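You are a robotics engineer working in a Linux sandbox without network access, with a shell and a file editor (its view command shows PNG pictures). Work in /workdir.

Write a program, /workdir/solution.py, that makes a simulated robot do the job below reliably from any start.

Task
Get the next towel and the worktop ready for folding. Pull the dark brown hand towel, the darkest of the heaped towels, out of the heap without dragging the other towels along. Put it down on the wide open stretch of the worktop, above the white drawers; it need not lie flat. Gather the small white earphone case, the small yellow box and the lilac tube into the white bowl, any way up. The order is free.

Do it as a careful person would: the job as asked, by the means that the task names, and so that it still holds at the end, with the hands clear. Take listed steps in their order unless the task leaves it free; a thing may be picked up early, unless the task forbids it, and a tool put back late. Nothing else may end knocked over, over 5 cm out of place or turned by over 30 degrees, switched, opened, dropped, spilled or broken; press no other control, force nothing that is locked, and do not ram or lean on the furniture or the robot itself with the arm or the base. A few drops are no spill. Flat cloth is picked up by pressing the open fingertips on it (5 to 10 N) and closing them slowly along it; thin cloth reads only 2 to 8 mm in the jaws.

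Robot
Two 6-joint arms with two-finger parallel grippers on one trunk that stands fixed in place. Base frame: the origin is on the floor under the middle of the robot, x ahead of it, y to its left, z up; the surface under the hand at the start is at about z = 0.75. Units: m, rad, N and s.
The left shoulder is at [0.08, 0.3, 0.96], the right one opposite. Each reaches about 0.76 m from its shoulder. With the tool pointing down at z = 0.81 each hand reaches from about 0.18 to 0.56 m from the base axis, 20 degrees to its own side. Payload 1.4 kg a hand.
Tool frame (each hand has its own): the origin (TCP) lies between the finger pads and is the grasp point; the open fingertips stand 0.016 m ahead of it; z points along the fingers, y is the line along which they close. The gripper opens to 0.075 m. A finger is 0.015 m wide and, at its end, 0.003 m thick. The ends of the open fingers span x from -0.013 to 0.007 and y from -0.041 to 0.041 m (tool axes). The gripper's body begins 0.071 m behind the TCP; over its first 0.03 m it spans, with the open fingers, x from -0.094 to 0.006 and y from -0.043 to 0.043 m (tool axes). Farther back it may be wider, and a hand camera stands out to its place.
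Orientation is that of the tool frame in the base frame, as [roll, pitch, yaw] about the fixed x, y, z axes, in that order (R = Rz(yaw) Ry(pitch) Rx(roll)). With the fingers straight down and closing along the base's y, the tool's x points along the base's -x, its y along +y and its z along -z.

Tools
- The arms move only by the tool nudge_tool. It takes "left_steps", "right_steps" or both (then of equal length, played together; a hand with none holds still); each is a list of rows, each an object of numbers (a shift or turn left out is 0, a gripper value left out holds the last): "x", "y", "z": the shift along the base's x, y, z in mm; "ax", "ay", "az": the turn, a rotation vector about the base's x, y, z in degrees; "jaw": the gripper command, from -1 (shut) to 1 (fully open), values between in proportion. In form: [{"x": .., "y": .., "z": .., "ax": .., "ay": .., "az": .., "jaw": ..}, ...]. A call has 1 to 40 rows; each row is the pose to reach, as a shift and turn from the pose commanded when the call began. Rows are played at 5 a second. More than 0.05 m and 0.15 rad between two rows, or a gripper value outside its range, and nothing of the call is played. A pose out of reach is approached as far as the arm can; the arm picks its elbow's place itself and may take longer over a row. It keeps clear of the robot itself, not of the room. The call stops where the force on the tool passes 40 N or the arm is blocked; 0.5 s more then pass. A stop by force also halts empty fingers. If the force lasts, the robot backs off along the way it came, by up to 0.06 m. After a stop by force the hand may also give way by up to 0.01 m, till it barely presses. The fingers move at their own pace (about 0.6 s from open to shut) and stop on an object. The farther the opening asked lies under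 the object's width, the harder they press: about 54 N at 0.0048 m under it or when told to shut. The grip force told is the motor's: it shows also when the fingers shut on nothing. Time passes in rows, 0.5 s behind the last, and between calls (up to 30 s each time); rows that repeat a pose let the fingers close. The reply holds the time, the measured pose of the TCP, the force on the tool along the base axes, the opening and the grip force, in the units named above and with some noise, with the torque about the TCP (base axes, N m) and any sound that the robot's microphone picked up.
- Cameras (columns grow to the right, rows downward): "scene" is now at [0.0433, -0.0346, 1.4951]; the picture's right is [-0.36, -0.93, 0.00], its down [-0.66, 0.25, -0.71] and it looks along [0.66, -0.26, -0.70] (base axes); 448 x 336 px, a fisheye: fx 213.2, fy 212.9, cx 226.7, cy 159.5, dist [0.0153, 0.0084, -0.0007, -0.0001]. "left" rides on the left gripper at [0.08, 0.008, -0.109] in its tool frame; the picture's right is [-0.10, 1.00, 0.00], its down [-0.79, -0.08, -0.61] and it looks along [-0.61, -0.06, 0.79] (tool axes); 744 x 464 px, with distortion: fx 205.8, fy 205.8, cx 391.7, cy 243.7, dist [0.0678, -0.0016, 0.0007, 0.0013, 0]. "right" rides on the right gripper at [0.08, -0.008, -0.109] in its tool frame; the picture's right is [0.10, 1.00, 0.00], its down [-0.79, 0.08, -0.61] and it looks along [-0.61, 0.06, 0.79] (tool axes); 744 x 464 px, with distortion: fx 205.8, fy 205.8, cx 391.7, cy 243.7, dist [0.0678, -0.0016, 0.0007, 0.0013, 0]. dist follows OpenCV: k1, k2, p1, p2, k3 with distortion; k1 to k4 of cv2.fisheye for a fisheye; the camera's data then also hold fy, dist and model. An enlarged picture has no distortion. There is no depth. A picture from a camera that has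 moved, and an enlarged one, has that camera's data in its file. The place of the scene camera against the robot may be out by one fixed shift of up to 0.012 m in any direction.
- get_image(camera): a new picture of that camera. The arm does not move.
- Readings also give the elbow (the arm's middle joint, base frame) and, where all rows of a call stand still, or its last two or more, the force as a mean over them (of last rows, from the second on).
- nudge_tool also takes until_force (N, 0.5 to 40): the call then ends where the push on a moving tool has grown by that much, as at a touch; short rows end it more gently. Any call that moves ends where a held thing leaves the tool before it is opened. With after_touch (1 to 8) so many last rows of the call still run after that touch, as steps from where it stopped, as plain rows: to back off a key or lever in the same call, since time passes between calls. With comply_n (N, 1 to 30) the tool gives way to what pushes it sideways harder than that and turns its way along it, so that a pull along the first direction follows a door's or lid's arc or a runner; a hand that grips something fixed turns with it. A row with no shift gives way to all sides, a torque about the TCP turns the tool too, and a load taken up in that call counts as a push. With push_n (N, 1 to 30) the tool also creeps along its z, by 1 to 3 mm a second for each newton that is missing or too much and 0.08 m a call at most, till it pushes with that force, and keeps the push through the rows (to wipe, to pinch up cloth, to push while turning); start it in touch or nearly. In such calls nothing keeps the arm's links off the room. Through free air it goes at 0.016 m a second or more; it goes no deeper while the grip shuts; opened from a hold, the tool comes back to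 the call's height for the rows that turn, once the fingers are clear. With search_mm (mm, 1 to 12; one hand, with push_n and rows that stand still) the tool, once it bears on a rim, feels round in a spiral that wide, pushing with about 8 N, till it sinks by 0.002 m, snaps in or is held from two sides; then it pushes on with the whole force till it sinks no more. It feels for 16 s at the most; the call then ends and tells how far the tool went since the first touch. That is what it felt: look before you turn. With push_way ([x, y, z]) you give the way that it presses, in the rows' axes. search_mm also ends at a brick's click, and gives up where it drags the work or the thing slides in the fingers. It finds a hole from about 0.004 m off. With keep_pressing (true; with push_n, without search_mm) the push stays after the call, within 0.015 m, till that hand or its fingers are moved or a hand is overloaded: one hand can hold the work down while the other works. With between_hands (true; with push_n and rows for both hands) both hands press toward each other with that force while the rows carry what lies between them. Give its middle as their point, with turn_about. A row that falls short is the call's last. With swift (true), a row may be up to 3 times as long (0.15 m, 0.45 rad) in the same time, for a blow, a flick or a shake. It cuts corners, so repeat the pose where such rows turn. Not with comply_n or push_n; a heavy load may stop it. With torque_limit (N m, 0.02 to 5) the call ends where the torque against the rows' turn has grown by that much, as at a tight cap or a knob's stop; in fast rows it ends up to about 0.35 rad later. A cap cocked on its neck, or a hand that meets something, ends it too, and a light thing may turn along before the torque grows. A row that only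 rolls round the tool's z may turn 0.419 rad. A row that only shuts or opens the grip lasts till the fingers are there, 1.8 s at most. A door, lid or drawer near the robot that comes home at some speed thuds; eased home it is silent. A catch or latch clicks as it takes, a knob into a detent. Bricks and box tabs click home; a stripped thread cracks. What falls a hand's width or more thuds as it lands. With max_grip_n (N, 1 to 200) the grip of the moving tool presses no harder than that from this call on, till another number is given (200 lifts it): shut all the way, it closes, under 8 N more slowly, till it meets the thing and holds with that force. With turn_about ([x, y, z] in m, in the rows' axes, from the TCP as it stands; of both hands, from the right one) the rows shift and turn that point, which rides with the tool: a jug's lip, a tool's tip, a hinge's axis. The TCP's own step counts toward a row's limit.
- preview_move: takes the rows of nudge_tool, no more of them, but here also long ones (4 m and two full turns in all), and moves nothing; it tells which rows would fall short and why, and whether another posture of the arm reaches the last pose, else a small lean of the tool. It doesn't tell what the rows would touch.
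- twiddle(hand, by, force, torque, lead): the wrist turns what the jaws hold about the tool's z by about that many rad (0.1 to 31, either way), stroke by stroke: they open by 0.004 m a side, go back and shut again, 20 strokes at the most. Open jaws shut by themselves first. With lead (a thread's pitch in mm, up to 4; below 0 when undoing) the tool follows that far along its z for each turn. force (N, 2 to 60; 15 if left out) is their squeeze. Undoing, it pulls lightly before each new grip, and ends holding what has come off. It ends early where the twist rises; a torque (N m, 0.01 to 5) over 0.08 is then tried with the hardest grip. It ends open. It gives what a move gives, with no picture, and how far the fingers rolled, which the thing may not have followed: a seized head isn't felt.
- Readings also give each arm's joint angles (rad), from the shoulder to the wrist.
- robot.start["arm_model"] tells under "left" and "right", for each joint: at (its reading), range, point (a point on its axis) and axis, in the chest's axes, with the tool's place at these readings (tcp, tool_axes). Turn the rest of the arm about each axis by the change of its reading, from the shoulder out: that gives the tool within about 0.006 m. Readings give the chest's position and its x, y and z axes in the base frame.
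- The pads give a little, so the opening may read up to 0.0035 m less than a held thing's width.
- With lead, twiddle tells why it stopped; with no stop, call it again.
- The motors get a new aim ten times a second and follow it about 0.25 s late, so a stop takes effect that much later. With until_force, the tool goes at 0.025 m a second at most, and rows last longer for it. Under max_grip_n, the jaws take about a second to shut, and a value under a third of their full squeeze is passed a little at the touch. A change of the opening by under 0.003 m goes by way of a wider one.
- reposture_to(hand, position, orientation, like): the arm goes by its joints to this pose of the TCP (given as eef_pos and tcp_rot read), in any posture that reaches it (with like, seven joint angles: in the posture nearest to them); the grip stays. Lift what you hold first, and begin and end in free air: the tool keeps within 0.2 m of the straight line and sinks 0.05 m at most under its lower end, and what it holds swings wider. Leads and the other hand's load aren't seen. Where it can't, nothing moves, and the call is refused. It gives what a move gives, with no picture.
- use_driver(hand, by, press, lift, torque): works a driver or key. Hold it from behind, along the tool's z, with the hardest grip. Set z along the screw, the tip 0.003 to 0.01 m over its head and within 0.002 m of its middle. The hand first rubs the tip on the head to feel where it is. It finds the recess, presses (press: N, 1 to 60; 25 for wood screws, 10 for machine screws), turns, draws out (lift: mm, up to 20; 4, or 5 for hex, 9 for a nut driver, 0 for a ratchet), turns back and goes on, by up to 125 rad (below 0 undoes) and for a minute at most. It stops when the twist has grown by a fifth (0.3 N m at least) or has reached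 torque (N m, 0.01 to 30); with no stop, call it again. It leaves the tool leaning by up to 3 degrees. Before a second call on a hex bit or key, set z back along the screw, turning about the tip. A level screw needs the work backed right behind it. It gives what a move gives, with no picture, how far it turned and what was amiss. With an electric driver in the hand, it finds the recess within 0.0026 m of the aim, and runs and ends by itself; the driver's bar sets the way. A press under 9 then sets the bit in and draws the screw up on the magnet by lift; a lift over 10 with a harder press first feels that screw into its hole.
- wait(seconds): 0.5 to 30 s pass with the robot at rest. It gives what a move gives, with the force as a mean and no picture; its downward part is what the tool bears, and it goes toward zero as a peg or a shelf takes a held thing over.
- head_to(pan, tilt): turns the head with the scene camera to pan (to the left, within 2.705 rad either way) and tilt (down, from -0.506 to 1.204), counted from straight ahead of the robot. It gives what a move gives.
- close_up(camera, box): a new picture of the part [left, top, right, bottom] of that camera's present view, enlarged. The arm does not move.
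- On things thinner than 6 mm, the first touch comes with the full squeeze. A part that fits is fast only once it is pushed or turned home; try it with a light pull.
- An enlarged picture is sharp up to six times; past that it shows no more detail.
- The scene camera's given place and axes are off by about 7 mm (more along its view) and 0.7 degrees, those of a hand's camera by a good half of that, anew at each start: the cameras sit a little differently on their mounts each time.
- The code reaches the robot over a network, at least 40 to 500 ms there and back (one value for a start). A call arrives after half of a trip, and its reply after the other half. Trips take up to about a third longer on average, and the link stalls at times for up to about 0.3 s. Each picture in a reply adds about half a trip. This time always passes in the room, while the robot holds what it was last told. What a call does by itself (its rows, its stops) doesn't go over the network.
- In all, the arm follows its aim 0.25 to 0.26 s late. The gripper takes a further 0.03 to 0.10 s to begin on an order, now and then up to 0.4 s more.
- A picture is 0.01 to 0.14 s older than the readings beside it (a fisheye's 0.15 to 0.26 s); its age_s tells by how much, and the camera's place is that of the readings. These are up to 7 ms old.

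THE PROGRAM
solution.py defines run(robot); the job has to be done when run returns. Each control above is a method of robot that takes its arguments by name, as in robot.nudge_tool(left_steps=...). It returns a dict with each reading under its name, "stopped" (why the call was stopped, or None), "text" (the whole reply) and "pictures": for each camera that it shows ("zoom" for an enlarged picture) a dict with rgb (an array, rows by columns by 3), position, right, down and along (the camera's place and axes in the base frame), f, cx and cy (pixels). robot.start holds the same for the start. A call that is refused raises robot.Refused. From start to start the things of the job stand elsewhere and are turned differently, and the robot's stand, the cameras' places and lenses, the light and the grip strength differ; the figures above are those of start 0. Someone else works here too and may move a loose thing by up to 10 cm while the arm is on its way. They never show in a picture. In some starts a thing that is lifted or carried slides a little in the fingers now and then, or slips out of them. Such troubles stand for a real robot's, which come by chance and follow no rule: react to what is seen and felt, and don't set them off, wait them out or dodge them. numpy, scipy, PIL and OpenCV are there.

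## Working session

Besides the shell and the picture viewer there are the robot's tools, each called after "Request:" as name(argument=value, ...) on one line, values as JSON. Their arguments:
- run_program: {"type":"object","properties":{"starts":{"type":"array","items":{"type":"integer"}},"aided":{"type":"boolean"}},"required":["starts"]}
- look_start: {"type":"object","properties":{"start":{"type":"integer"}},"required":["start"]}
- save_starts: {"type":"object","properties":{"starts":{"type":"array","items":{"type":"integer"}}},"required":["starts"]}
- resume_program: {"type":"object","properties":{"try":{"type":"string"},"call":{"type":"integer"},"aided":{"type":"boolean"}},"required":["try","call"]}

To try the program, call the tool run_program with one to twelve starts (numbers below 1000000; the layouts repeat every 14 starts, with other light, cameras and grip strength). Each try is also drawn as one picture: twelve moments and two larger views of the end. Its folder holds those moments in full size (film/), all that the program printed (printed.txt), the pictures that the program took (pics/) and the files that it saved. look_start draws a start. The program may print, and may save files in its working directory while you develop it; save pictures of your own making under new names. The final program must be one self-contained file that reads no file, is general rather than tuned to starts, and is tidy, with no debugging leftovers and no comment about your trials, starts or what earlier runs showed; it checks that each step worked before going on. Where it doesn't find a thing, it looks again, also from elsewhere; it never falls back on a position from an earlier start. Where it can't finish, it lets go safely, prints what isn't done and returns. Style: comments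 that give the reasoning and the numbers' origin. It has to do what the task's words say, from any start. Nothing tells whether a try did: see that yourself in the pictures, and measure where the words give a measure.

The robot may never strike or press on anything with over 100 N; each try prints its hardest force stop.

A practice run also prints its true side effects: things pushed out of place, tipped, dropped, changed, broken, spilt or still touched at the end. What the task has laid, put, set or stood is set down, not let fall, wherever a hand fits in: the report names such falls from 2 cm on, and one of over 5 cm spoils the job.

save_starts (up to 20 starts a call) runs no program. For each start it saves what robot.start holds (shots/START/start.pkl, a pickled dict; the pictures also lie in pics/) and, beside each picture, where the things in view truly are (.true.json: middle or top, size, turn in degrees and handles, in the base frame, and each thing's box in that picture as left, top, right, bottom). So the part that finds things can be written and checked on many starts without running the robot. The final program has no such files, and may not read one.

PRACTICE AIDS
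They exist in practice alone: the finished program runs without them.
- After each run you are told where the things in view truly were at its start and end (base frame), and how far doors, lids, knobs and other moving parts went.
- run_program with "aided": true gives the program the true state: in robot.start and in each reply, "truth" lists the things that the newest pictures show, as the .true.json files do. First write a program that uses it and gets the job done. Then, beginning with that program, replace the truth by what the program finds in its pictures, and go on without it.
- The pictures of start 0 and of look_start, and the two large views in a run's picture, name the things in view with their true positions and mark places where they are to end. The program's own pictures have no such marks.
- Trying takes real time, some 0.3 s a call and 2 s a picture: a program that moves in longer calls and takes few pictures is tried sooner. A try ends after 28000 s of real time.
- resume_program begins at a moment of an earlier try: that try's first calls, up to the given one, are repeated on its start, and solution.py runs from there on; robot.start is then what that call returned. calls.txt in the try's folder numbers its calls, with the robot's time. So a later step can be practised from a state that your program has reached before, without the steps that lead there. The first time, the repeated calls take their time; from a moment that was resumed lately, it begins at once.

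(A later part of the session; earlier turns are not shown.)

```bash
cd /workdir; cat src/50_job.py
```

```text
# ------------------------------------------------------------------ the job

FRONT, FRONT_RADIUS = np.array([0.35, 0.0]), 0.5      # all that either hand can reach ahead
THING_VIEWS = ((-0.1, 0.95), (0.55, 0.95), (-0.75, 0.95))            # pan and tilt of the head
TOWEL_VIEWS = ((-0.75, 0.85), (-0.1, 0.85), (-1.3, 0.85), (0.55, 0.85))
WORKTOP_VIEW = (-0.3, 0.9)
TOWEL_GRIP = (0.0015, 0.03)   # one fold reads 5 mm in the jaws, all of them 15, empty jaws nothing
ZOOM = [117, 50, 337, 270]    # the middle of the head picture, 60 degrees wide and twice as sharp


class Job:
    def __init__(self, robot):
        self.robot = robot
        self.arms = {side: Arm(robot, side) for side in ("right", "left")}
        self.bowl = None
        self.lying = {}           # kind: Seen, for what lies on the worktop
        self.first_seen = {}      # kind: the place where it lay at first
        self.last_seen = {}       # kind: the place where it was last seen or held
        self.stowed = {}          # kind: Block, for what is in the bowl, from the bowl's middle
        self.failures = []        # (kind, side) of each attempt that failed
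        self.towel_done = False

    def park(self, but=None):
        for arm in self.arms.values():
            if arm is not but:
                arm.park()

    def head_picture(self, view, box=ZOOM):
        self.robot.head_to(pan=view[0], tilt=view[1])
        if box is None:
            return self.robot.get_image(camera="scene")["pictures"]["scene"]
        return self.robot.close_up(camera="scene", box=box)["pictures"]["zoom"]

    # -------------------------------------------------------------- the small things

    def survey(self):
        """Find the bowl and what lies beside it, turning the head while something is missing."""
        self.park()
        self.lying, bowl, pics = {}, None, []
        for view in THING_VIEWS:
            pics.append(self.head_picture(view))
            bowl = bowl or find_bowl(pics[-1], FRONT, FRONT_RADIUS)
            while bowl and pics:
                pic = pics.pop()
                self.bowl = bowl
                for kind in [kind for kind in KINDS if kind not in self.lying]:
                    if seen := find_thing(pic, kind, FRONT, FRONT_RADIUS, bowl):
                        self.stowed.pop(kind, None)
                        self.lying[kind], self.last_seen[kind] = seen, seen.xy
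            if bowl and len(self.lying) + len(self.stowed) == len(KINDS):
                return
        if not bowl:
            raise Trouble("the bowl is not to be seen")

    def search(self, kind):
        """Look with a hand camera where the head cannot: in and round the bowl, under the chest."""
        # Place, radius and the hand's stand to its left: from 0.16 m aside it sees under the rim.
        looks = [(self.last_seen[kind], 0.13, 0)] if kind in self.last_seen else []
        looks += [(self.bowl.xy, 0.22, 0), (self.bowl.xy, 0.13, -0.16), (self.bowl.xy, 0.13, 0.16)]
        looks += [(np.array([0.22, y]), 0.22, 0) for y in (-0.25, -0.08, 0.08, 0.25)]
        for place, radius, aside in looks:
            # The hand stays 0.3 m ahead of the robot or more, where it has room to turn.
            stand = np.array([max(place[0], 0.3), place[1] + aside])
            arm = min(self.arms.values(), key=lambda arm: from_shoulder(arm.side, stand)[0])
            distance, yaw = from_shoulder(arm.side, stand)
            view = reach_out(arm.side, min(distance, 0.58), yaw, 0.93)
            if place[0] < 0.26 and distance < 0.35:
                # The camera looks ahead of the hand: turned, it sees under the chest's edge.
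                view = Pose(view.xyz, aimed(yaw + np.copysign(1.5, yaw)))
            self.park(but=arm)
            arm.set_jaws(FULL_OPENING)
            arm.swing(view)
            pic = arm.look()
            if seen := find_thing(pic, kind, place, radius, self.bowl):
                self.lying[kind] = seen
                self.update_neighbours(arm, pic, kind)
                return
            if length(stand - self.bowl.xy) < 0.1:
                if seen := find_thing(pic, kind, self.bowl.xy, 0.07, self.bowl, inside=True):
                    self.stowed[kind] = resting_in(self.bowl, kind, seen)
                    return
        raise Trouble(f"the {kind.name} is not to be seen")

    def grasp_for(self, arm, kind, present=None):
        blocks = [Block(other, seen.xy, seen.yaw, other.height)
                  for other, seen in self.lying.items() if other is not kind]
        return plan_grasp(arm.side, kind, self.lying[kind], self.bowl, blocks, present)

    def choose_arm(self, kind):
        """The hand with the easier grasp; one that has failed or must first come counts less."""
        options = []
        for side, arm in self.arms.items():
            if grasp := self.grasp_for(arm, kind):
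                # The hand may find the thing 3 cm farther out than the head did, and from
                # 0.55 m on it has to lean more for each centimetre.
                stretch = 8 * max(0, from_shoulder(side, self.lying[kind].xy)[0] - 0.52)
                failed = self.failures.count((kind, side))
                options.append((grasp.cost + stretch + 0.1 * arm.parked + 0.3 * failed, side))
        if not options:
            raise Trouble(f"no hand can take the {kind.name} to the bowl")
        return self.arms[min(options)[1]]

    def straddle(self, arm, kind):
        """Come down with the open fingers on both sides of a thing, looking at each stage.

        Each look corrects the aim.  A correction larger than the camera's own error at that
        height means that the thing has been moved, and the hand starts again from above.
        """
        errors = (0.03, 0.013)      # of the aim before the look from HOVER and from CLOSE
        stage, present, opening, misses = 0, None, None, 0
        for _ in range(10):
            grasp = self.grasp_for(arm, kind, present)
            if grasp is None:
                raise Trouble(f"the {kind.name} lies out of the {arm.side} hand's reach")
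            if stage == 2 and length(turn_between(present, grasp.pose.axes)) > 0.3:
                stage = 1
            if stage == 0:
                arm.rise()
            if grasp.opening != opening:
                opening = grasp.opening
                arm.set_jaws(opening)
            if stage == 0:
                arm.swing(raised(grasp.pose, HOVER, grasp.way))
            else:
                rest = landing(grasp.pose, grasp.way) if stage == 2 else []
                arm.line(raised(grasp.pose, CLOSE, grasp.way), *rest, step=0.015)
            present, pic = grasp.pose.axes, arm.look()
            before = self.lying[kind]
            seen = (find_thing(pic, kind, before.xy, 0.13, self.bowl) if stage == 0 else
                    find_thing(pic, kind, before.xy, 0.04))
            if seen:
                self.lying[kind], self.last_seen[kind] = seen, seen.xy
            elif stage == 0:
                raise Trouble(f"the {kind.name} is not under the hand")
            if stage == 2:
                # The fingers may hide the thing here; then the grip itself will tell.
                short = grasp.pose.xyz - arm.pose().xyz
                if short[2] < -0.02:        # on the worktop, it stays up to 16 mm over its aim
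                    raise Trouble("something holds the hand up")
                along, across = turned(self.lying[kind].xy - before.xy + short[:2], -grasp.yaw)
                if abs(along) < grasp.shape.length / 4 and abs(across) < grasp.room + 0.003:
                    return grasp
                stage = 0
                continue
            arm.trim()
            if stage == 0:
                self.update_neighbours(arm, pic, kind)
            # If it shows from above but twice not from lower down, it is hidden, not gone.
            misses += not seen
            shift = length(seen.xy - before.xy) if seen else np.inf if misses < 2 else 0
            stage = stage + 1 if shift < errors[stage] else stage if shift < 0.03 else 0
        raise Trouble(f"the {kind.name} does not lie still")

    def update_neighbours(self, arm, pic, kind):
        """The hand camera also tells best where the things next to the fingers lie."""
        if length(self.bowl.xy - self.lying[kind].xy) < RIM_RADIUS + 0.08:
            bowl = find_bowl(pic, self.bowl.xy, 0.12, arm.pose().xyz)
            if bowl and bowl.score > 0.7:       # cut off by the picture's edge, it fits worse
                self.bowl = bowl
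        for other, before in self.lying.items():
            if other is not kind and length(before.xy - self.lying[kind].xy) < 0.12:
                self.lying[other] = find_thing(pic, other, before.xy, 0.04, self.bowl) or before

    def get_round(self, arm, kind):
        """Straddle a thing, first drawing it 7 cm away if it lies too close to the bowl.

        The bowl may stand near the worktop's edge, so the way bends by up to 70 degrees
        toward the side on which the thing lay at first.
        """
        first = self.first_seen.setdefault(kind, self.lying[kind].xy)
        for _ in range(3):
            grasp = self.straddle(arm, kind)
            if grasp.opening:
                return grasp
            seen = self.lying[kind]
            out = heading(seen.xy - self.bowl.xy)
            bend = np.clip(heading(turned(first - self.bowl.xy, -out)), -1.2, 1.2)
            shift = 0.07 * direction(out + bend)
            # Commanded 20 mm under its top, the soft arm is sure to touch, with 9 N at most.
            xyz, axes = raised(grasp.pose, -0.02)
            arm.line(Pose(xyz, axes), Pose(xyz + at(shift, 0), axes), step=0.008)
            self.lying[kind] = seen._replace(xy=seen.xy + shift)
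        raise Trouble("it does not come away from the bowl")

    @staticmethod
    def holds(arm, shape):
        """The pads give by 3.5 mm, and a thing that lies on its side is up to 5 mm narrower."""
        return arm.grips(shape.height - 0.006, shape.width + 0.008)

    def check_hold(self, arm, shape):
        if not self.holds(arm, shape):
            raise Trouble("it is not in the fingers")

    @staticmethod
    def check_level(arm, grasp, pic):
        """The long tube may swing down in the fingers, and would then shove the bowl along.

        Its end lies up to 30 mm under the TCP as gripped, and 60 to 80 mm when it hangs.
        """
        if grasp.shape is TUBE:
            if (grasp.pose.axes @ free_end(pic, arm.pose(), arm.opening()))[2] < -0.045:
                raise Trouble("it hangs by its end")

    def hover_over_bowl(self, arm, grasp, held, contents):
        """Bring a held thing over the bowl until a look from there agrees with the plan."""
        bowl, present, settled = self.bowl._replace(foot=TABLE), None, False
        for attempt in range(6):
            blocks = [block._replace(xy=bowl.xy + block.xy) for block in contents]
            release = plan_release(arm.side, grasp.shape, held, bowl, blocks, present)
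            if release is None:
                raise Trouble(f"the bowl is out of the {arm.side} hand's reach")
            if settled:
                return release
            arm.swing(release.hover, step=0.03)
            self.check_hold(arm, grasp.shape)
            arm.trim()
            present, pic = release.pose.axes, arm.look()
            self.check_level(arm, grasp, pic)
            seen = find_bowl(pic, bowl.xy, 0.12, pivot=arm.pose().xyz)
            if seen:
                settled = length(seen.xy - bowl.xy) < 0.03
                # The fitted height is uncertain by as much as it is large, so half is taken.
                bowl = seen._replace(foot=TABLE + np.clip((seen.foot - TABLE) / 2, -0.003, 0.01))
            else:
                # Without the hand camera, two agreeing looks by the head must do.
                seen = find_bowl(self.head_picture(THING_VIEWS[0]), FRONT, FRONT_RADIUS)
                settled = bool(seen and attempt and length(seen.xy - bowl.xy) < 0.015)
                bowl = seen._replace(foot=TABLE) if seen else bowl
            if length(bowl.xy - self.bowl.xy) > 0.035:
                self.bowl = bowl
        raise Trouble("the bowl is not to be seen under the hand")

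    def lower_into_bowl(self, arm, grasp, held):
        """Lower a held thing till it bears on something, and elsewhere if that is too high."""
        shape, contents = grasp.shape, list(self.stowed.values())
        for attempts_left in (2, 1, 0):
            release = self.hover_over_bowl(arm, grasp, held, contents)
            arm.line(release.hover, *landing(release.pose), step=0.02)
            self.check_hold(arm, shape)
            # The soft arm stays about 8 mm over its aim even where all is as planned.
            early = max(0, arm.pose().xyz[2] - release.pose.xyz[2] - 0.008)
            top = release.block.top + early
            if top - shape.height / 2 < RIM_HEIGHT - 0.005 or not attempts_left:
                return release._replace(block=release.block._replace(top=top))
            contents.append(release.block._replace(top=top - shape.height))
            arm.line(release.hover, step=0.02)

    def look_into_bowl(self, arm, latest):
        """See that the latest thing has stayed in, and where things have slid to, for the next."""
        pic, pivot = arm.look(), arm.pose().xyz
        bowl = find_bowl(pic, self.bowl.xy, 0.12, pivot)
        if bowl is None:
            return                                  # the head's last survey will tell
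        pic = levelled(pic, bowl, pivot)
        for kind in list(self.stowed):
            seen = find_thing(pic, kind, bowl.xy, 0.05, bowl, inside=True)
            # A poorer match than this means that it leans; then the plan is the better guess.
            if seen and seen.score > 0.78:
                self.stowed[kind] = resting_in(bowl, kind, seen)
            elif kind is latest and not seen and find_thing(pic, kind, bowl.xy, 0.2, bowl):
                del self.stowed[kind]
                raise Trouble("it lies beside the bowl")

    def stow(self, arm, kind):
        """Take one thing from the worktop and set it down in the bowl."""
        self.park(but=arm)
        grasp = self.get_round(arm, kind)
        try:
            # 20 N holds these light things well and dents neither the card box nor the tube.
            arm.set_jaws(0, 0, 0, max_grip_n=20)
            self.check_hold(arm, grasp.shape)
            # The jaws have centred it between them, but not along its length.
            xyz, axes = arm.pose()
            along, _ = turned(self.lying.pop(kind).xy - xyz[:2], -grasp.yaw)
            foot = at(xyz[:2] + turned(underside(grasp.shape) + (along, 0), grasp.yaw), TABLE)
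            # 1 cm short of HOVER, where the arm may be at the end of its reach.
            arm.line(raised(grasp.pose, HOVER - 0.01, grasp.way), step=0.02)
            self.check_hold(arm, grasp.shape)
            if kind is TUBE:
                self.check_level(arm, grasp, arm.look())
            release = self.lower_into_bowl(arm, grasp, (foot - xyz) @ axes)
        except Trouble:
            self.put_back(arm, grasp)
            raise
        finally:
            self.last_seen[kind] = arm.pose().xyz[:2]
        arm.set_jaws(min(arm.opening() + 0.01, FULL_OPENING))
        self.stowed[kind] = release.block
        arm.line(release.hover, step=0.02)
        self.look_into_bowl(arm, kind)

    def put_back(self, arm, grasp):
        """Let go safely: what is still in the fingers goes back to where it lay."""
        if self.holds(arm, grasp.shape) and length(arm.aim.xyz - grasp.pose.xyz) > 0.03:
            arm.rise()
            arm.swing(raised(grasp.pose, HOVER, grasp.way), step=0.03)
            arm.line(*landing(grasp.pose, grasp.way), step=0.015)
        if arm.opening() > 0.005:
            arm.set_jaws(min(arm.opening() + 0.02, FULL_OPENING))

    def gather(self):
        """Put all the small things into the bowl; after any mishap, look at everything anew."""
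        while True:
            self.survey()
            todo = [kind for kind in KINDS if kind not in self.stowed
                    and sum(failed is kind for failed, _ in self.failures) < 5]
            if not todo:
                return
            for kind in todo:
                arm = None
                try:
                    if kind not in self.lying:
                        self.search(kind)
                    if kind in self.lying:
                        arm = self.choose_arm(kind)
                        self.stow(arm, kind)
                except Trouble as trouble:
                    print(f"{kind.name}: {trouble}")
                    self.failures.append((kind, arm and arm.side))
                    break

    # -------------------------------------------------------------- the towel

    def find_towel(self):
        """The best place to pinch the brown towel; the head turns on till it sees a good one."""
        self.park()
        found = []
        for view in TOWEL_VIEWS:
            pic = self.head_picture(view)
            hem = find_hem(pic, 0.55 * direction(view[0]), 0.4)
            if hem and min(from_shoulder(side, hem.xy)[0] for side in SHOULDER) < 0.68:
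                found.append(hem)
                if hem.score > 3:       # all brown, straight, near a corner and clear of the others
                    break
        if not found:
            raise Trouble("the brown towel is not to be seen")
        return best_of(found)

    def choose_spot(self, side):
        """The middle of the open stretch, or the nearest roomy place that the hand reaches."""
        pic = self.head_picture(WORKTOP_VIEW, box=None)
        plan, room = open_worktop(pic, np.array([0.5, 0.0]), 0.9)
        if self.bowl:           # white on light grey, it may not show as an obstacle
            room = np.minimum(room, np.maximum(length(plan.xy - self.bowl.xy) - RIM_RADIUS, 0))
        room *= (length(plan.xy) < 0.8) & (plan.xy[..., 0] > 0.2)
        middle = plan.xy[room > 0.7 * room.max()].mean(0)
        room *= from_shoulder(side, plan.xy)[0] < 0.62
        if room.max() < 0.12:
            raise Trouble("no open stretch of worktop is within reach")
        # The heaped towel is about 0.25 m across; 0.22 m all round leaves it a good margin.
        roomy = plan.xy[room >= min(0.22, 0.9 * room.max())]
        return roomy[length(roomy - middle).argmin()]

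    def pinch_pose(self, side, hem):
        """Fingers across the towel's edge, the outer one lower by the folds' 15 mm."""
        _, outward = from_shoulder(side, hem.xy)
        yaw = outward + half_turn(hem.yaw - outward)
        roll = 0.2 * np.sign(np.cos(yaw - hem.yaw))
        # Commanded 20 mm under where the tips land, the soft arm presses with about 9 N.
        xyz = at(hem.xy, TABLE + 0.006)
        # Along the edge the fingers point outward by 0.2 rad, which keeps the hand's body on
        # the near side of the heap.  They lean farther out only where the reach needs it.
        leans = np.outer(np.arange(0, 0.8, 0.05), at(direction(outward - np.pi / 2), 0))
        axes = (Rotation.from_rotvec(leans).as_matrix()
                @ aimed(yaw, 0.2 * np.cos(yaw - outward), roll))
        able = np.minimum(*(inverse(side, xyz + high * UP, axes)[1] for high in (0, 0.06))) > 0.04
        if not able.any():
            raise Trouble("the brown towel is out of reach")
        return Pose(xyz, axes[able.argmax()])

    def pinch(self, arm, hem):
        """Aim by the hand camera, press the open fingertips on the towel and close them slowly."""
        arm.set_jaws(FULL_OPENING, max_grip_n=200)
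        for distance, error in ((0.17, 0.05), (0.1, 0.02)):
            for _ in range(3):
                arm.swing(backed_off(self.pinch_pose(arm.side, hem), distance))
                arm.trim()
                before, hem = hem, find_hem(arm.look(), hem.xy, error + 0.03, hem)
                if hem is None:
                    raise Trouble("the brown towel is not under the hand")
                if length(hem.xy - before.xy) < error:
                    break
        pose = self.pinch_pose(arm.side, hem)
        arm.line(raised(pose, 0.06), raised(pose, 0.045), pose, step=0.015)
        for openings in np.linspace(0.85 * FULL_OPENING, 0, 6).reshape(2, 3):
            arm.set_jaws(*openings)
        self.check_towel(arm)

    @staticmethod
    def check_towel(arm):
        if not arm.grips(*TOWEL_GRIP):
            raise Trouble("the towel is not in the fingers")

    def draw_out_and_lay(self, arm, spot):
        """Lift the towel straight up, carry it hanging and let it fold onto the spot.

        Pulled sideways it would take the towels that lie on it along; lifted, it lets
        them slide off.  Held by a corner it hangs by up to 0.52 m, hence the height.
        """
        distance, yaw = from_shoulder(arm.side, arm.aim.xyz[:2])
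        arm.line(raised(arm.aim, 0.06), step=0.025)
        for height in (0.15, 0.24, 0.33, 0.44, 0.56):
            arm.swing(self.hang(arm, distance, yaw, height), step=0.025)
            self.check_towel(arm)
        # The lower end lands 8 cm beyond the spot and the hand ends as far short of it,
        # so that the towel sinks away from the fingers and not onto them.
        reach, yaw = from_shoulder(arm.side, spot)
        arm.swing(self.hang(arm, min(distance, reach), yaw, 0.56), step=0.03)
        self.check_towel(arm)
        arm.swing(*(self.hang(arm, reach + beyond, yaw, height) for beyond, height in
                    ((0.08, 0.36), (0.04, 0.24), (-0.02, 0.13), (-0.08, 0.04))), step=0.03)

    @staticmethod
    def hang(arm, distance, yaw, height):
        """A pose that high over the worktop and as nearly that far out as the arm reaches."""
        distance = min(distance, 0.76 - 0.45 * height)      # high and stretched, it sags by 6 cm
        poses = (reach_out(arm.side, out, yaw, TABLE + height, least=0.25)
                 for out in np.arange(distance, 0.1, -0.01))
        return next(pose for pose in poses if pose)

    def towel_lies_at(self, spot):
        """Whether the brown towel lies round the spot, with no other towel at or on it."""
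        self.park()
        plan = Plan(self.head_picture((heading(spot), 0.85)), spot, 0.45, TABLE + 0.012, 0.003)
        dark, brown, others = towel_masks(plan)
        patches, _ = ndimage.label(plan.without_specks(dark, 0.006))
        near = patches[brown & (length(plan.xy - spot) < 0.2) & (patches > 0)]
        if not near.size:
            return False
        patch = patches == np.bincount(near).argmax()
        # Folded small it covers 0.02 square metres; the heap is many times larger, and blue.
        return (patch.sum() * plan.cell ** 2 > 0.008 and others[patch].mean() < 0.2
                and length(plan.xy[patch].mean(0) - spot) < 0.16)

    def move_towel(self):
        spot = None
        for _ in range(4):
            try:
                hem = self.find_towel()
                arm = min(self.arms.values(), key=lambda arm: from_shoulder(arm.side, hem.xy)[0])
                spot = self.choose_spot(arm.side) if spot is None else spot
                try:
                    self.pinch(arm, hem)
                    self.draw_out_and_lay(arm, spot)
                finally:
                    self.let_go_of_towel(arm)
            except Trouble as trouble:
                print(f"brown towel: {trouble}")
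            self.towel_done = spot is not None and self.towel_lies_at(spot)
            if self.towel_done:
                return

    def let_go_of_towel(self, arm):
        """Open the hand, but low over the worktop if the towel still hangs from it."""
        distance, yaw = from_shoulder(arm.side, arm.aim.xyz[:2])
        try:
            if arm.grips(*TOWEL_GRIP) and arm.aim.xyz[2] > TABLE + 0.06:
                arm.swing(self.hang(arm, distance, yaw, 0.05), step=0.03)
        finally:
            arm.set_jaws(0.05)
        if arm.aim.xyz[2] < TABLE + 0.2:
            arm.swing(self.hang(arm, distance - 0.06, yaw, 0.2), step=0.03)


def run(robot):
    job = Job(robot)
    for step in (job.gather, job.move_towel, job.park):
        try:
            step()
        except (Trouble, robot.Refused) as trouble:
            print(f"Given up: {trouble}")
    undone = [f"the {kind.name} is not in the bowl" for kind in KINDS if kind not in job.stowed]
    undone += ["the brown towel is not on the open worktop"] * (not job.towel_done)
    print("Not done: " + "; ".join(undone) if undone else "Done.")
```

```bash
cd /workdir; cp -r src src_v5; grep -n "" runs/039_start311/log.txt | sed -n 80,170p | cut -c1-230
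```

```text
80:[ 115.9 r  200] plan_release right box arr ([0.514 0.104], 0.750, [ 0.001 -0.004], 0.853) [(case, [0.517 0.121], 0.000, 0.034)] None -> (P([0.483 0.073 0.91 ] lean 32 hd 12), P([0.508 0.078 0.782] lean 32 hd 12), (box, [ 0.005 
81:[ 119.0 r  207] #49 right 10 rows at [0.48  0.072 0.907] w 0.0274 g 16.5 F [-6.3, -6.4, -2.1]  
82:[ 119.0 r  207]       TRUTH yellow plaster box [0.489, 0.072, 0.904] yaw 102.0 tilt 21
83:[ 119.0 r  208] #50 get_image {'camera': 'right'}
84:[ 119.0 r  209] find_bowl pic [0.514 0.104] 0.120 -> ([0.501 0.119], 0.754, [ 0.027 -0.013], 0.676)
85:[ 119.0 r  209] plan_release right box arr ([0.501 0.119], 0.752, [ 0.027 -0.013], 0.676) [(case, [0.504 0.136], 0.000, 0.034)] arr -> (P([0.471 0.086 0.912] lean 32 hd 14), P([0.495 0.092 0.784] lean 32 hd 14), (box, [ 0.006 -
86:[ 123.1 r  219] #52 right 13 rows at [0.494 0.091 0.791] w 0.0274 g 16.3 F [3.4, 3.5, 1.6]  
87:[ 123.1 r  219]       TRUTH yellow plaster box [0.503, 0.09, 0.788] yaw 104.0 tilt 22
88:[ 124.5 r  221] #53 right 1 rows at [0.496 0.089 0.791] w 0.0373 g 0.0 F [-1.5, -1.1, 2.6]  
89:[ 124.5 r  221]       TRUTH white earphone case [0.508, 0.128, 0.77] yaw -180.0 tilt 0
90:[ 124.5 r  221]       TRUTH white bowl [0.509, 0.11, 0.781] yaw 43.0 tilt 0
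91:[ 124.5 r  221]       TRUTH yellow plaster box [0.512, 0.09, 0.773] yaw 103.0 tilt 13
92:[ 126.6 r  224] #55 right 7 rows at [0.468 0.081 0.899] w 0.0373 g 0.0 F [-1.3, -3.1, -2.9]  
93:[ 126.6 r  226] #56 get_image {'camera': 'right'}
94:[ 126.6 r  227] find_bowl pic [0.514 0.104] 0.120 [0.468 0.081 0.899] -> ([0.501 0.118], 0.753, [ 0.039 -0.006], 0.844)
95:[ 126.6 r  227] find_thing pic case [0.501 0.118] 0.050 ([0.501 0.118], 0.753, [ 0.039 -0.006], 0.844) -> None
96:[ 126.6 r  227] find_thing pic box [0.501 0.118] 0.050 ([0.501 0.118], 0.753, [ 0.039 -0.006], 0.844) -> ([0.506 0.098], 0.209, 0.613)
97:[ 126.6 r  227] plan_grasp right tube ([0.484 0.013], 2.775, 0.859) ([0.514 0.104], 0.750, [ 0.001 -0.004], 0.853) [] None -> (P([0.496 0.002 0.783] lean 30 hd 38), [-0. -0.  1.], 0.658, tube, 0, 0.007, 1.776)
98:[ 126.6 r  227] plan_grasp left tube ([0.484 0.013], 2.775, 0.859) ([0.514 0.104], 0.750, [ 0.001 -0.004], 0.853) [] None -> (P([0.496 0.007 0.783] lean 20 hd -7), [-0.  0.  1.], 6.156, tube, 0, 0.007, 1.629)
99:[ 132.3 r  234] #58 right 20 rows at [ 0.335 -0.593  0.987] w 0.0373 g 0.0 F [5.8, -5.8, 2.2]  
100:[ 134.5 r  237] #60 right 8 rows at [ 0.034 -0.601  1.014] w 0.0373 g 0.1 F [0.5, -3.1, 0.2]  
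101:[ 134.5 r  237] plan_grasp left tube ([0.484 0.013], 2.775, 0.859) ([0.514 0.104], 0.750, [ 0.001 -0.004], 0.853) [] None -> (P([0.496 0.007 0.783] lean 20 hd -7), [-0.  0.  1.], 6.156, tube, 0, 0.007, 1.629)
102:[ 137.6 r  241] #61 left 1 rows at [0.239 0.449 1.026] w 0.0 g 14.1 F [0.4, 0.6, 1.7]  
103:[ 141.4 r  245] #63 left 16 rows at [0.495 0.008 0.915] w 0.0 g 14.1 F [-9.3, 6.9, -2.9]  
104:[ 141.4 r  247] #64 get_image {'camera': 'left'}
105:[ 141.4 r  247] find_thing pic tube [0.484 0.013] 0.130 ([0.514 0.104], 0.750, [ 0.001 -0.004], 0.853) -> ([0.483 0.016], 2.827, 0.962)
106:[ 141.4 r  247] find_bowl pic [0.514 0.104] 0.120 [0.495 0.008 0.915] -> ([0.539 0.112], 0.749, [-0.037  0.131], 0.653)
107:[ 141.4 r  247] plan_grasp left tube ([0.483 0.016], 2.827, 0.962) ([0.514 0.104], 0.750, [ 0.001 -0.004], 0.853) [] arr -> (P([0.459 0.023 0.784] lean 21 hd -29), [-0.  0.  1.], 5.749, tube, 0, 0.007, 2.198)
108:[ 144.1 r  251] #66 left 6 rows at [0.46  0.026 0.827] w 0.0 g 15.0 F [7.0, -3.8, -0.9]  
109:[ 144.1 r  252] #67 get_image {'camera': 'left'}
110:[ 144.1 r  252] find_thing pic tube [0.483 0.016] 0.040 -> ([0.481 0.015], 2.775, 0.886)
111:[ 144.1 r  253] plan_grasp left tube ([0.481 0.015], 2.775, 0.886) ([0.514 0.104], 0.750, [ 0.001 -0.004], 0.853) [] arr -> (P([0.492 0.009 0.783] lean 30 hd -9), [-0.  0.  1.], 6.123, tube, 0, 0.007, 2.037)
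112:[ 145.7 r  255] #69 left 4 rows at [0.489 0.007 0.839] w 0.0 g 14.4 F [5.0, -3.2, -0.5]  
113:[ 145.7 r  256] #70 get_image {'camera': 'left'}
114:[ 145.7 r  256] find_thing pic tube [0.481 0.015] 0.040 -> ([0.486 0.017], 2.827, 0.962)
115:[ 145.7 r  256] plan_grasp left tube ([0.486 0.017], 2.827, 0.962) ([0.514 0.104], 0.750, [ 0.001 -0.004], 0.853) [] arr -> (P([0.497 0.01  0.784] lean 31 hd -3), [-0.574  0.063  1.   ], 6.174, tube, 0, 0.007, 2.209)
116:[ 148.6 r  259] #72 left 10 rows at [0.495 0.007 0.793] w 0.0 g 14.7 F [-5.1, 4.2, 0.5]  
117:[ 148.6 r  261] #73 get_image {'camera': 'left'}
118:[ 148.6 r  261] find_thing pic tube [0.486 0.017] 0.040 -> ([0.486 0.02 ], 2.827, 0.942)
119:[ 148.6 r  261] straddle  left tube -> (P([0.497 0.01  0.784] lean 31 hd -3), [-0.574  0.063  1.   ], 6.174, tube, 0, 0.007, 2.209)
120:[ 151.8 r  265] #75 left 12 rows at [ 0.476 -0.059  0.776] w 0.0 g 15.2 F [-5.7, 5.9, 1.3]  
121:[ 151.8 r  265]       TRUTH lilac hand cream tube [0.487, 0.017, 0.758] yaw 71.0 tilt 0
122:[ 151.8 r  265] plan_grasp left tube ([ 0.464 -0.047], 2.827, 0.942) ([0.514 0.104], 0.750, [ 0.001 -0.004], 0.853) [] None -> (P([ 0.459 -0.045  0.767] lean 20 hd -18), [-0.  0.  1.], 5.969, tube, 0.055, 0.017, 0.265)
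123:[ 153.5 r  268] #78 left 5 rows at [ 0.461 -0.043  0.885] w 0.0 g 14.6 F [0.0, 1.5, -1.7]  
124:[ 154.7 r  269] #79 left 1 rows at [ 0.461 -0.043  0.888] w 0.0548 g 0.1 F [2.6, -2.9, 0.0]  
125:[ 155.9 r  271] #81 left 3 rows at [ 0.459 -0.047  0.898] w 0.0548 g 0.1 F [-9.6, 7.5, -2.5]  
126:[ 155.9 r  272] #82 get_image {'camera': 'left'}
127:[ 155.9 r  273] find_thing pic tube [ 0.464 -0.047] 0.130 ([0.514 0.104], 0.750, [ 0.001 -0.004], 0.853) -> ([0.481 0.011], 2.827, 0.961)
128:[ 155.9 r  273] find_bowl pic [0.514 0.104] 0.120 [ 0.459 -0.047  0.898] -> ([0.51  0.107], 0.748, [-0.037  0.019], 0.563)
129:[ 155.9 r  273] plan_grasp left tube ([0.481 0.011], 2.827, 0.961) ([0.514 0.104], 0.750, [ 0.001 -0.004], 0.853) [] arr -> (P([0.458 0.02  0.783] lean 20 hd -30), [-0.  0.  1.], 5.756, tube, 0, 0.007, 1.600)
130:[ 160.8 r  278] #83 left 1 rows at [ 0.46  -0.047  0.896] w 0.0 g 33.5 F [1.7, -2.1, 1.4]  
131:[ 161.8 r  280] #85 left 2 rows at [0.459 0.02  0.897] w 0.0 g 33.3 F [8.3, -6.6, 1.3]  
132:[ 161.8 r  282] #86 get_image {'camera': 'left'}
133:[ 161.8 r  282] find_thing pic tube [0.481 0.011] 0.130 ([0.514 0.104], 0.750, [ 0.001 -0.004], 0.853) -> ([0.482 0.008], 2.723, 0.883)
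134:[ 161.8 r  283] find_bowl pic [0.514 0.104] 0.120 [0.459 0.02  0.897] -> ([0.536 0.092], 0.743, [0.037 0.115], 0.718)
135:[ 161.8 r  283] plan_grasp left tube ([0.482 0.008], 2.723, 0.883) ([0.536 0.092], 0.743, [0.037 0.115], 0.718) [] arr -> (P([0.461 0.02  0.783] lean 20 hd -43), [-0.  0.  1.], 5.531, tube, 0, 0.007, 1.320)
136:[ 164.2 r  285] #88 left 4 rows at [0.461 0.019 0.849] w 0.0 g 33.1 F [1.1, 0.3, 1.6]  
137:[ 164.2 r  287] #89 get_image {'camera': 'left'}
138:[ 164.2 r  287] find_thing pic tube [0.482 0.008] 0.040 -> None
139:[ 164.2 r  287] plan_grasp left tube ([0.482 0.008], 2.723, 0.883) ([0.536 0.092], 0.743, [0.037 0.115], 0.718) [] arr -> (P([0.461 0.02  0.783] lean 20 hd -43), [-0.  0.  1.], 5.531, tube, 0, 0.007, 1.140)
140:[ 165.4 r  289] #92 left 2 rows at [0.445 0.033 0.878] w 0.0 g 34.0 F [5.4, -4.4, -0.3]  
141:[ 166.2 r  290] #94 left 1 rows at [0.46  0.023 0.9  ] w 0.0 g 33.4 F [-7.4, 5.2, -1.1]  
142:[ 166.2 r  292] #95 get_image {'camera': 'left'}
143:[ 166.2 r  292] find_thing pic tube [0.482 0.008] 0.130 ([0.536 0.092], 0.743, [0.037 0.115], 0.718) -> None
144:[ 170.2 r  297] #97 left 15 rows at [0.239 0.448 1.012] w 0.0 g 33.2 F [4.5, 3.8, 2.6]  
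145:[ 171.7 r  299] #98 head_to {'pan': -0.1, 'tilt': 0.95}
146:[ 171.7 r  300] #99 close_up {'camera': 'scene', 'box': [117, 50, 337, 270]}
147:[ 171.7 r  301] find_bowl pic [0.35 0.  ] 0.500 -> ([0.515 0.107], 0.750, [-0.001 -0.   ], 0.840)
148:[ 171.7 r  302] find_thing pic case [0.35 0.  ] 0.500 ([0.515 0.107], 0.750, [-0.001 -0.   ], 0.840) -> None
149:[ 171.7 r  303] find_thing pic box [0.35 0.  ] 0.500 ([0.515 0.107], 0.750, [-0.001 -0.   ], 0.840) -> None
150:[ 171.7 r  303] find_thing pic tube [0.35 0.  ] 0.500 ([0.515 0.107], 0.750, [-0.001 -0.   ], 0.840) -> ([0.491 0.015], 2.775, 0.934)
151:[ 171.7 r  303] plan_grasp right tube ([0.491 0.015], 2.775, 0.934) ([0.515 0.107], 0.750, [-0.001 -0.   ], 0.840) [] None -> (P([0.504 0.004 0.783] lean 30 hd 41), [-0. -0.  1.], 0.722, tube, 0, 0.007, 1.783)
152:[ 171.7 r  303] plan_grasp left tube ([0.491 0.015], 2.775, 0.934) ([0.515 0.107], 0.750, [-0.001 -0.   ], 0.840) [] None -> (P([0.502 0.009 0.783] lean 30 hd -4), [-0.  0.  1.], 6.220, tube, 0, 0.007, 1.669)
153:[ 171.7 r  303] plan_grasp right tube ([0.491 0.015], 2.775, 0.934) ([0.515 0.107], 0.750, [-0.001 -0.   ], 0.840) [] None -> (P([0.504 0.004 0.783] lean 30 hd 41), [-0. -0.  1.], 0.722, tube, 0, 0.007, 1.783)
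154:[ 177.8 r  309] #100 right 1 rows at [ 0.035 -0.599  1.014] w 0.0 g 24.6 F [0.4, 1.4, -3.1]  
155:[ 182.4 r  315] #102 right 20 rows at [ 0.547 -0.189  0.925] w 0.0 g 25.0 F [-2.6, 0.2, 0.2]  
156:[ 184.1 r  318] #104 right 5 rows at [0.499 0.004 0.903] w 0.0 g 24.7 F [0.1, -1.1, -0.3]  
157:[ 184.1 r  320] #105 get_image {'camera': 'right'}
158:[ 184.1 r  320] find_thing pic tube [0.491 0.015] 0.130 ([0.515 0.107], 0.750, [-0.001 -0.   ], 0.840) -> ([0.476 0.033], 2.723, 0.958)
159:[ 184.1 r  321] find_bowl pic [0.515 0.107] 0.120 [0.499 0.004 0.903] -> ([0.504 0.111], 0.752, [0.073 0.002], 0.822)
160:[ 184.1 r  321] plan_grasp right tube ([0.476 0.033], 2.723, 0.958) ([0.504 0.111], 0.752, [0.073 0.002], 0.822) [] arr -> (P([0.487 0.018 0.782] lean 31 hd -2), [-0.175  0.023  1.   ], 6.152, tube, 0, 0.007, 4.423)
161:[ 187.2 r  325] #107 right 8 rows at [0.476 0.021 0.839] w 0.0 g 24.4 F [0.3, 1.2, 2.0]  
162:[ 187.2 r  326] #108 get_image {'camera': 'right'}
163:[ 187.2 r  326] find_thing pic tube [0.476 0.033] 0.040 -> ([0.484 0.027], 2.723, 0.952)
164:[ 187.2 r  326] plan_grasp right tube ([0.484 0.027], 2.723, 0.952) ([0.504 0.111], 0.752, [0.073 0.002], 0.822) [] arr -> (P([0.495 0.016 0.784] lean 23 hd 2), [-0.  0.  1.], 6.247, tube, 0, 0.007, 2.745)
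165:[ 188.7 r  328] #110 right 3 rows at [0.493 0.017 0.838] w 0.0 g 24.4 F [-5.7, -4.3, -0.4]  
166:[ 188.7 r  330] #111 get_image {'camera': 'right'}
167:[ 188.7 r  330] find_thing pic tube [0.484 0.027] 0.040 -> ([0.481 0.03 ], 2.723, 0.962)
168:[ 188.7 r  330] plan_grasp right tube ([0.481 0.03 ], 2.723, 0.962) ([0.504 0.111], 0.752, [0.073 0.002], 0.822) [] arr -> (P([0.492 0.018 0.784] lean 27 hd 2), [-0.  0.  1.], 6.212, tube, 0, 0.007, 2.891)
169:[ 191.3 r  334] #113 right 9 rows at [0.49  0.019 0.787] w 0.0 g 24.4 F [0.0, -0.4, 1.5]  
170:[ 191.3 r  335] #114 get_image {'camera': 'right'}
```

```bash
cd /workdir; cat src/30_arm.py; cat src/10_head.py
```

```text
# ------------------------------------------------------------------ the arms

# Link lengths and joint ranges are those of robot.start["arm_model"].
SHOULDER = {"left": np.array([0.06, 0.3, 0.96]), "right": np.array([0.06, -0.3, 0.96])}
HIP, UPPER_ARM, WRIST = 0.02, 0.264, 0.074
FOREARM, FOREARM_BEND = np.hypot(0.245, 0.06), np.arctan2(0.06, 0.245)
TCP_OFFSET = np.array([0.044, 0.0, 0.1663])   # from the wrist's middle, in tool axes
TOOL_AXES = np.array([[0.0, 0, 1], [0, 1, 0], [-1, 0, 0]])
# The elbow is kept 0.2 rad short of straight, where the arm sags and wanders.
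LOWEST = np.array([-2.58, -1.535, FOREARM_BEND + 0.2, -1.535, -1.535, -2.059])
HIGHEST = np.array([2.58, 2.059, 3.054, 1.535, 1.535, 2.059])
FULL_OPENING = 0.075
ROW_TURN = 0.12                               # a fifth under the 0.15 rad allowed to a row

Pose = namedtuple("Pose", "xyz axes")


def raised(pose, height, way=UP):
    """The pose that much higher; `way` is the shift for each unit of height."""
    return Pose(pose.xyz + height * way, pose.axes)


def backed_off(pose, distance):
    return Pose(pose.xyz - distance * pose.axes[:, 2], pose.axes)


def landing(pose, way=UP):
    """The last 3 cm down to a pose, 5 mm to a row: at 25 mm a second a touch is no knock."""
    return [raised(pose, height, way) for height in np.linspace(0.03, 0, 7)]


def aimed(yaw, pitch=0.0, roll=0.0):
    """Tool axes with the fingers down and closing across the heading `yaw`.

    pitch swings the fingertips toward that heading, roll to its left.
    """
    return rot("ZYX", (yaw, -pitch, roll)) @ np.diag([-1.0, 1.0, -1.0])


def forward(side, joints):
    """The tool's pose at these joint angles."""
    swing, lift, elbow, pitch, yaw, roll = np.moveaxis(joints, -1, 0)
    fore = lift + elbow - FOREARM_BEND
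    slope = lift + elbow + pitch - np.pi / 2
    out = HIP + UPPER_ARM * np.sin(lift) + FOREARM * np.sin(fore) + WRIST * np.cos(slope)
    high = UPPER_ARM * np.cos(lift) + FOREARM * np.cos(fore) - WRIST * np.sin(slope)
    axes = rot("Z", (swing,)) @ rot("YZX", (slope, yaw, roll)) @ TOOL_AXES
    wrist = at(direction(swing) * out[..., None], high)
    return Pose(SHOULDER[side] + wrist + axes @ TCP_OFFSET, axes)


def inverse(side, xyz, axes):
    """The joint angles for tool poses, elbow up, and their least distance from a joint's limit."""
    wrist = xyz - axes @ TCP_OFFSET - SHOULDER[side]
    swing = heading(wrist)
    local = rot("Z", (-swing,)) @ axes @ TOOL_AXES.T
    slope = np.arctan2(-local[..., 2, 0], local[..., 0, 0])
    yaw = np.arcsin(np.clip(local[..., 1, 0], -1, 1))
    roll = np.arctan2(-local[..., 1, 2], local[..., 1, 1])
    out = length(wrist[..., :2]) - HIP - WRIST * np.cos(slope)
    high = wrist[..., 2] + WRIST * np.sin(slope)
    bend = np.arccos(np.clip((out ** 2 + high ** 2 - UPPER_ARM ** 2 - FOREARM ** 2)
                             / (2 * UPPER_ARM * FOREARM), -1, 1))
    lift = (np.arctan2(out, high)
            - np.arctan2(FOREARM * np.sin(bend), UPPER_ARM + FOREARM * np.cos(bend)))
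    elbow = bend + FOREARM_BEND
    joints = np.stack([swing, lift, elbow, slope - lift - elbow + np.pi / 2, yaw, roll], -1)
    return joints, np.minimum(joints - LOWEST, HIGHEST - joints).min(-1)


def from_shoulder(side, xy):
    """Distance and heading of a place from an arm's first axis."""
    way = xy - SHOULDER[side][:2]
    return length(way), heading(way)


def reach_out(side, distance, yaw, z, least=0.0):
    """The pose at that distance, heading and height with the least pitch the arm allows."""
    xyz = at(SHOULDER[side][:2] + distance * direction(yaw), z)
    choices = aimed(yaw, np.arange(least, 2.0, 0.05))
    able = inverse(side, xyz, choices)[1] > 0.1
    return Pose(xyz, choices[able.argmax()]) if able.any() else None


class Arm:
    """One arm.  Rows count from the robot's last command, so that is kept here as `aim`."""

    def __init__(self, robot, side):
        self.robot, self.side, self.readings = robot, side, robot.start
        self.aim = self.pose()
        self.parked = False

    def pose(self):
        return Pose(np.array(self.readings[self.side + "_eef_pos"]),
                    Rotation.from_euler("xyz", self.readings[self.side + "_tcp_rot"]).as_matrix())

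    def off_aim(self):
        return length(self.pose().xyz - self.aim.xyz)

    def opening(self):
        return self.readings[self.side + "_width"]

    def grips(self, least, most):
        """Whether the jaws press on something that wide; halted halfway, they read under 3 N."""
        return least < self.opening() < most and self.readings[self.side + "_finger_force"] > 3

    def look(self):
        return self.robot.get_image(camera=self.side)["pictures"][self.side]

    def give_up(self, reason):
        """After a stop the robot counts from where the hand is, so `aim` has to as well."""
        self.readings = self.robot.wait(seconds=1)      # emptied jaws run shut
        self.aim = self.pose()
        raise Trouble(reason)

    def nudge(self, rows, **options):
        try:
            self.readings = self.robot.nudge_tool(**{self.side + "_steps": rows}, **options)
        except self.robot.Refused as refusal:
            self.give_up(refusal)
        if self.readings["stopped"]:
            self.give_up(self.readings["stopped"])

    def set_jaws(self, *openings, **options):
        self.nudge([{"jaw": 2 * opening / FULL_OPENING - 1} for opening in openings], **options)

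    def row_to(self, pose):
        shift = 1000 * (pose.xyz - self.aim.xyz)
        turn = np.degrees(turn_between(self.aim.axes, pose.axes))
        return dict(zip(("x", "y", "z", "ax", "ay", "az"), shift.tolist() + turn.tolist()))

    def reaches(self, poses):
        rows = [self.row_to(pose) for pose in poses]
        preview = self.robot.preview_move(**{self.side + "_steps": rows})
        return f"{self.side} hand would fall short" not in preview["text"]

    def play(self, poses):
        """Run through poses, 20 to a call, so that no row turns over 180 degrees from the first."""
        self.parked = False
        for first in range(0, len(poses), 20):
            part = poses[first:first + 20]
            # A row out of reach ends a call without a word, and only the preview tells
            # that from the sag of the soft joints.
            reached = self.reaches(part)
            self.nudge([self.row_to(pose) for pose in part])
            self.aim = part[-1]
            if not reached and self.off_aim() > 0.02:
                self.give_up(f"the {self.side} arm fell short")

    def line(self, *goals, step=0.03):
        """Move straight from goal to goal."""
        poses, last = [], self.aim
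        for goal in goals:
            shift, turn = goal.xyz - last.xyz, turn_between(last.axes, goal.axes)
            count = int(max(length(shift) / step, length(turn) / ROW_TURN)) + 1
            for share in np.arange(1, count + 1) / count:
                axes = Rotation.from_rotvec(share * turn).as_matrix() @ last.axes
                poses.append(Pose(last.xyz + share * shift, axes))
            last = goal
        self.play(poses)

    def swing(self, *goals, step=0.04):
        """Move from goal to goal joint by joint, which stays in reach, and never dip between."""
        poses, last = [], self.aim
        for goal in goals:
            ends = [inverse(self.side, *end)[0] for end in (last, goal)]
            xyz, axes = forward(self.side, np.linspace(*ends, 400))
            xyz[0], axes[0] = last
            xyz[:, 2] = np.maximum(xyz[:, 2], min(last.xyz[2], goal.xyz[2]))
            turns = Rotation.from_matrix(axes[1:] @ axes[:-1].transpose(0, 2, 1)).magnitude()
            shifts = length(np.diff(xyz, axis=0))
            effort = np.cumsum(np.maximum(shifts / step, turns / ROW_TURN)) + 1e-9      # in rows
            count = int(effort[-1]) + 1
            marks = np.searchsorted(effort, effort[-1] * np.arange(1, count) / count) + 1
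            poses += [Pose(xyz[mark], axes[mark]) for mark in marks] + [goal]
            last = goal
        self.play(poses)

    def trim(self):
        """In free air: count from where the hand is, so that the next move makes up for its sag.

        Up to 5 mm and 0.04 rad are the joints' friction, which changes with each move.
        """
        xyz, axes = self.pose()
        self.aim = Pose(xyz if self.off_aim() > 0.005 else self.aim.xyz,
                        axes if length(turn_between(axes, self.aim.axes)) > 0.04 else self.aim.axes)

    def rise(self):
        """Go up, if need be, till the fingers are 60 mm over the bowl's rim.

        Far out the way leans toward the shoulder, as the arm reaches less far higher up.
        Near the chest it leads straight up, back along the fingers, or else forward.
        """
        xyz, axes = self.aim
        if xyz[2] < 0.87:
            shifts = (-0.02 * direction(from_shoulder(self.side, xyz[:2])[1]), (0, 0),
                      (xyz[2] - 0.89) * axes[:2, 2] / max(-axes[2, 2], 0.5), (0.05, 0), (0.12, 0))
            goals = [Pose(at(xyz[:2] + shift, 0.89), axes) for shift in shifts]
            self.line(next((goal for goal in goals if self.reaches([goal])), goals[1]))

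    def park(self):
        """Hold the hand high at the robot's side, out of the head camera's view of the worktop."""
        if not self.parked:
            self.rise()
            distance, yaw = (0.3, -1.65) if self.side == "right" else (0.23, 0.7)
            self.swing(reach_out(self.side, distance, yaw, 1.02))
            self.parked = True


"""Clear the worktop into the white bowl, then lay the dark brown towel on it.

The small things go first, because they lie where the towel is to go.  The head
camera finds everything roughly; the hand camera then aims the fingers, since
the hand truly sits up to 6 degrees off its readings.  Units: m, rad, N.
"""
from collections import namedtuple
from itertools import product

import cv2
import numpy as np
from scipy import ndimage
from scipy.spatial.transform import Rotation

TABLE = 0.75                                  # height of the worktop (given)
UP = np.array([0.0, 0.0, 1.0])

# Length, width and height as the things lie.  "corner" rounds the outline; by "margin"
# the length and width look smaller in pictures (rounded edges, the tube's white cap).
Kind = namedtuple("Kind", "name length width height corner margin")
CASE = Kind("white earphone case", 0.052, 0.031, 0.027, 0.007, (0.002, 0.003))
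BOX = Kind("yellow box", 0.060, 0.028, 0.026, 0.001, (0, 0))
TUBE = Kind("lilac tube", 0.075, 0.021, 0.016, 0.004, (0.009, 0))
KINDS = (CASE, BOX, TUBE)                     # the thin tube last: it can lie on the others

# The bowl: radius of the rim and of the flat floor, their heights over the worktop.
RIM_RADIUS, RIM_HEIGHT = 0.085, 0.061
FLOOR_RADIUS, FLOOR_HEIGHT = 0.036, 0.007

# Something seen: its middle (x, y), the heading of its length, the quality of the match.
Seen = namedtuple("Seen", "xy yaw score")
# The bowl also has the height at which it seems to stand and the tilt that it seems to have.
Bowl = namedtuple("Bowl", "xy foot tilt score")


class Trouble(Exception):
    """A step could not be done; the message says why."""


def rot(axes, angles):
    """Rotation matrices for turns about the named axes, each carried by the one before."""
    angles = np.stack(np.broadcast_arrays(*angles), -1).astype(float)
    flat = Rotation.from_euler(axes, angles.reshape(-1, len(axes))).as_matrix()
    return flat.reshape(angles.shape[:-1] + (3, 3))


def turn_between(first, second):
    """The rotation vector, in base axes, that takes one orientation to another."""
    return Rotation.from_matrix(second @ first.T).as_rotvec()


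def turned(points, yaw):
    """Points of the plane turned about the origin."""
    return points @ np.array([direction(yaw), direction(yaw + np.pi / 2)])


def direction(angle):
    return np.stack([np.cos(angle), np.sin(angle)], -1)


def heading(vector):
    return np.arctan2(vector[..., 1], vector[..., 0])


def half_turn(angle):
    """An angle between two lines (not arrows), within 90 degrees either way."""
    return (angle + np.pi / 2) % np.pi - np.pi / 2


def at(xy, z):
    """Points of the plane raised to a height."""
    xy = np.asarray(xy, float)
    return np.concatenate([xy, np.broadcast_to(z, xy.shape[:-1])[..., None]], -1)


def length(vector):
    return np.linalg.norm(vector, axis=-1)


def best_of(candidates):
    return max(candidates, key=lambda seen: seen.score, default=None)
```

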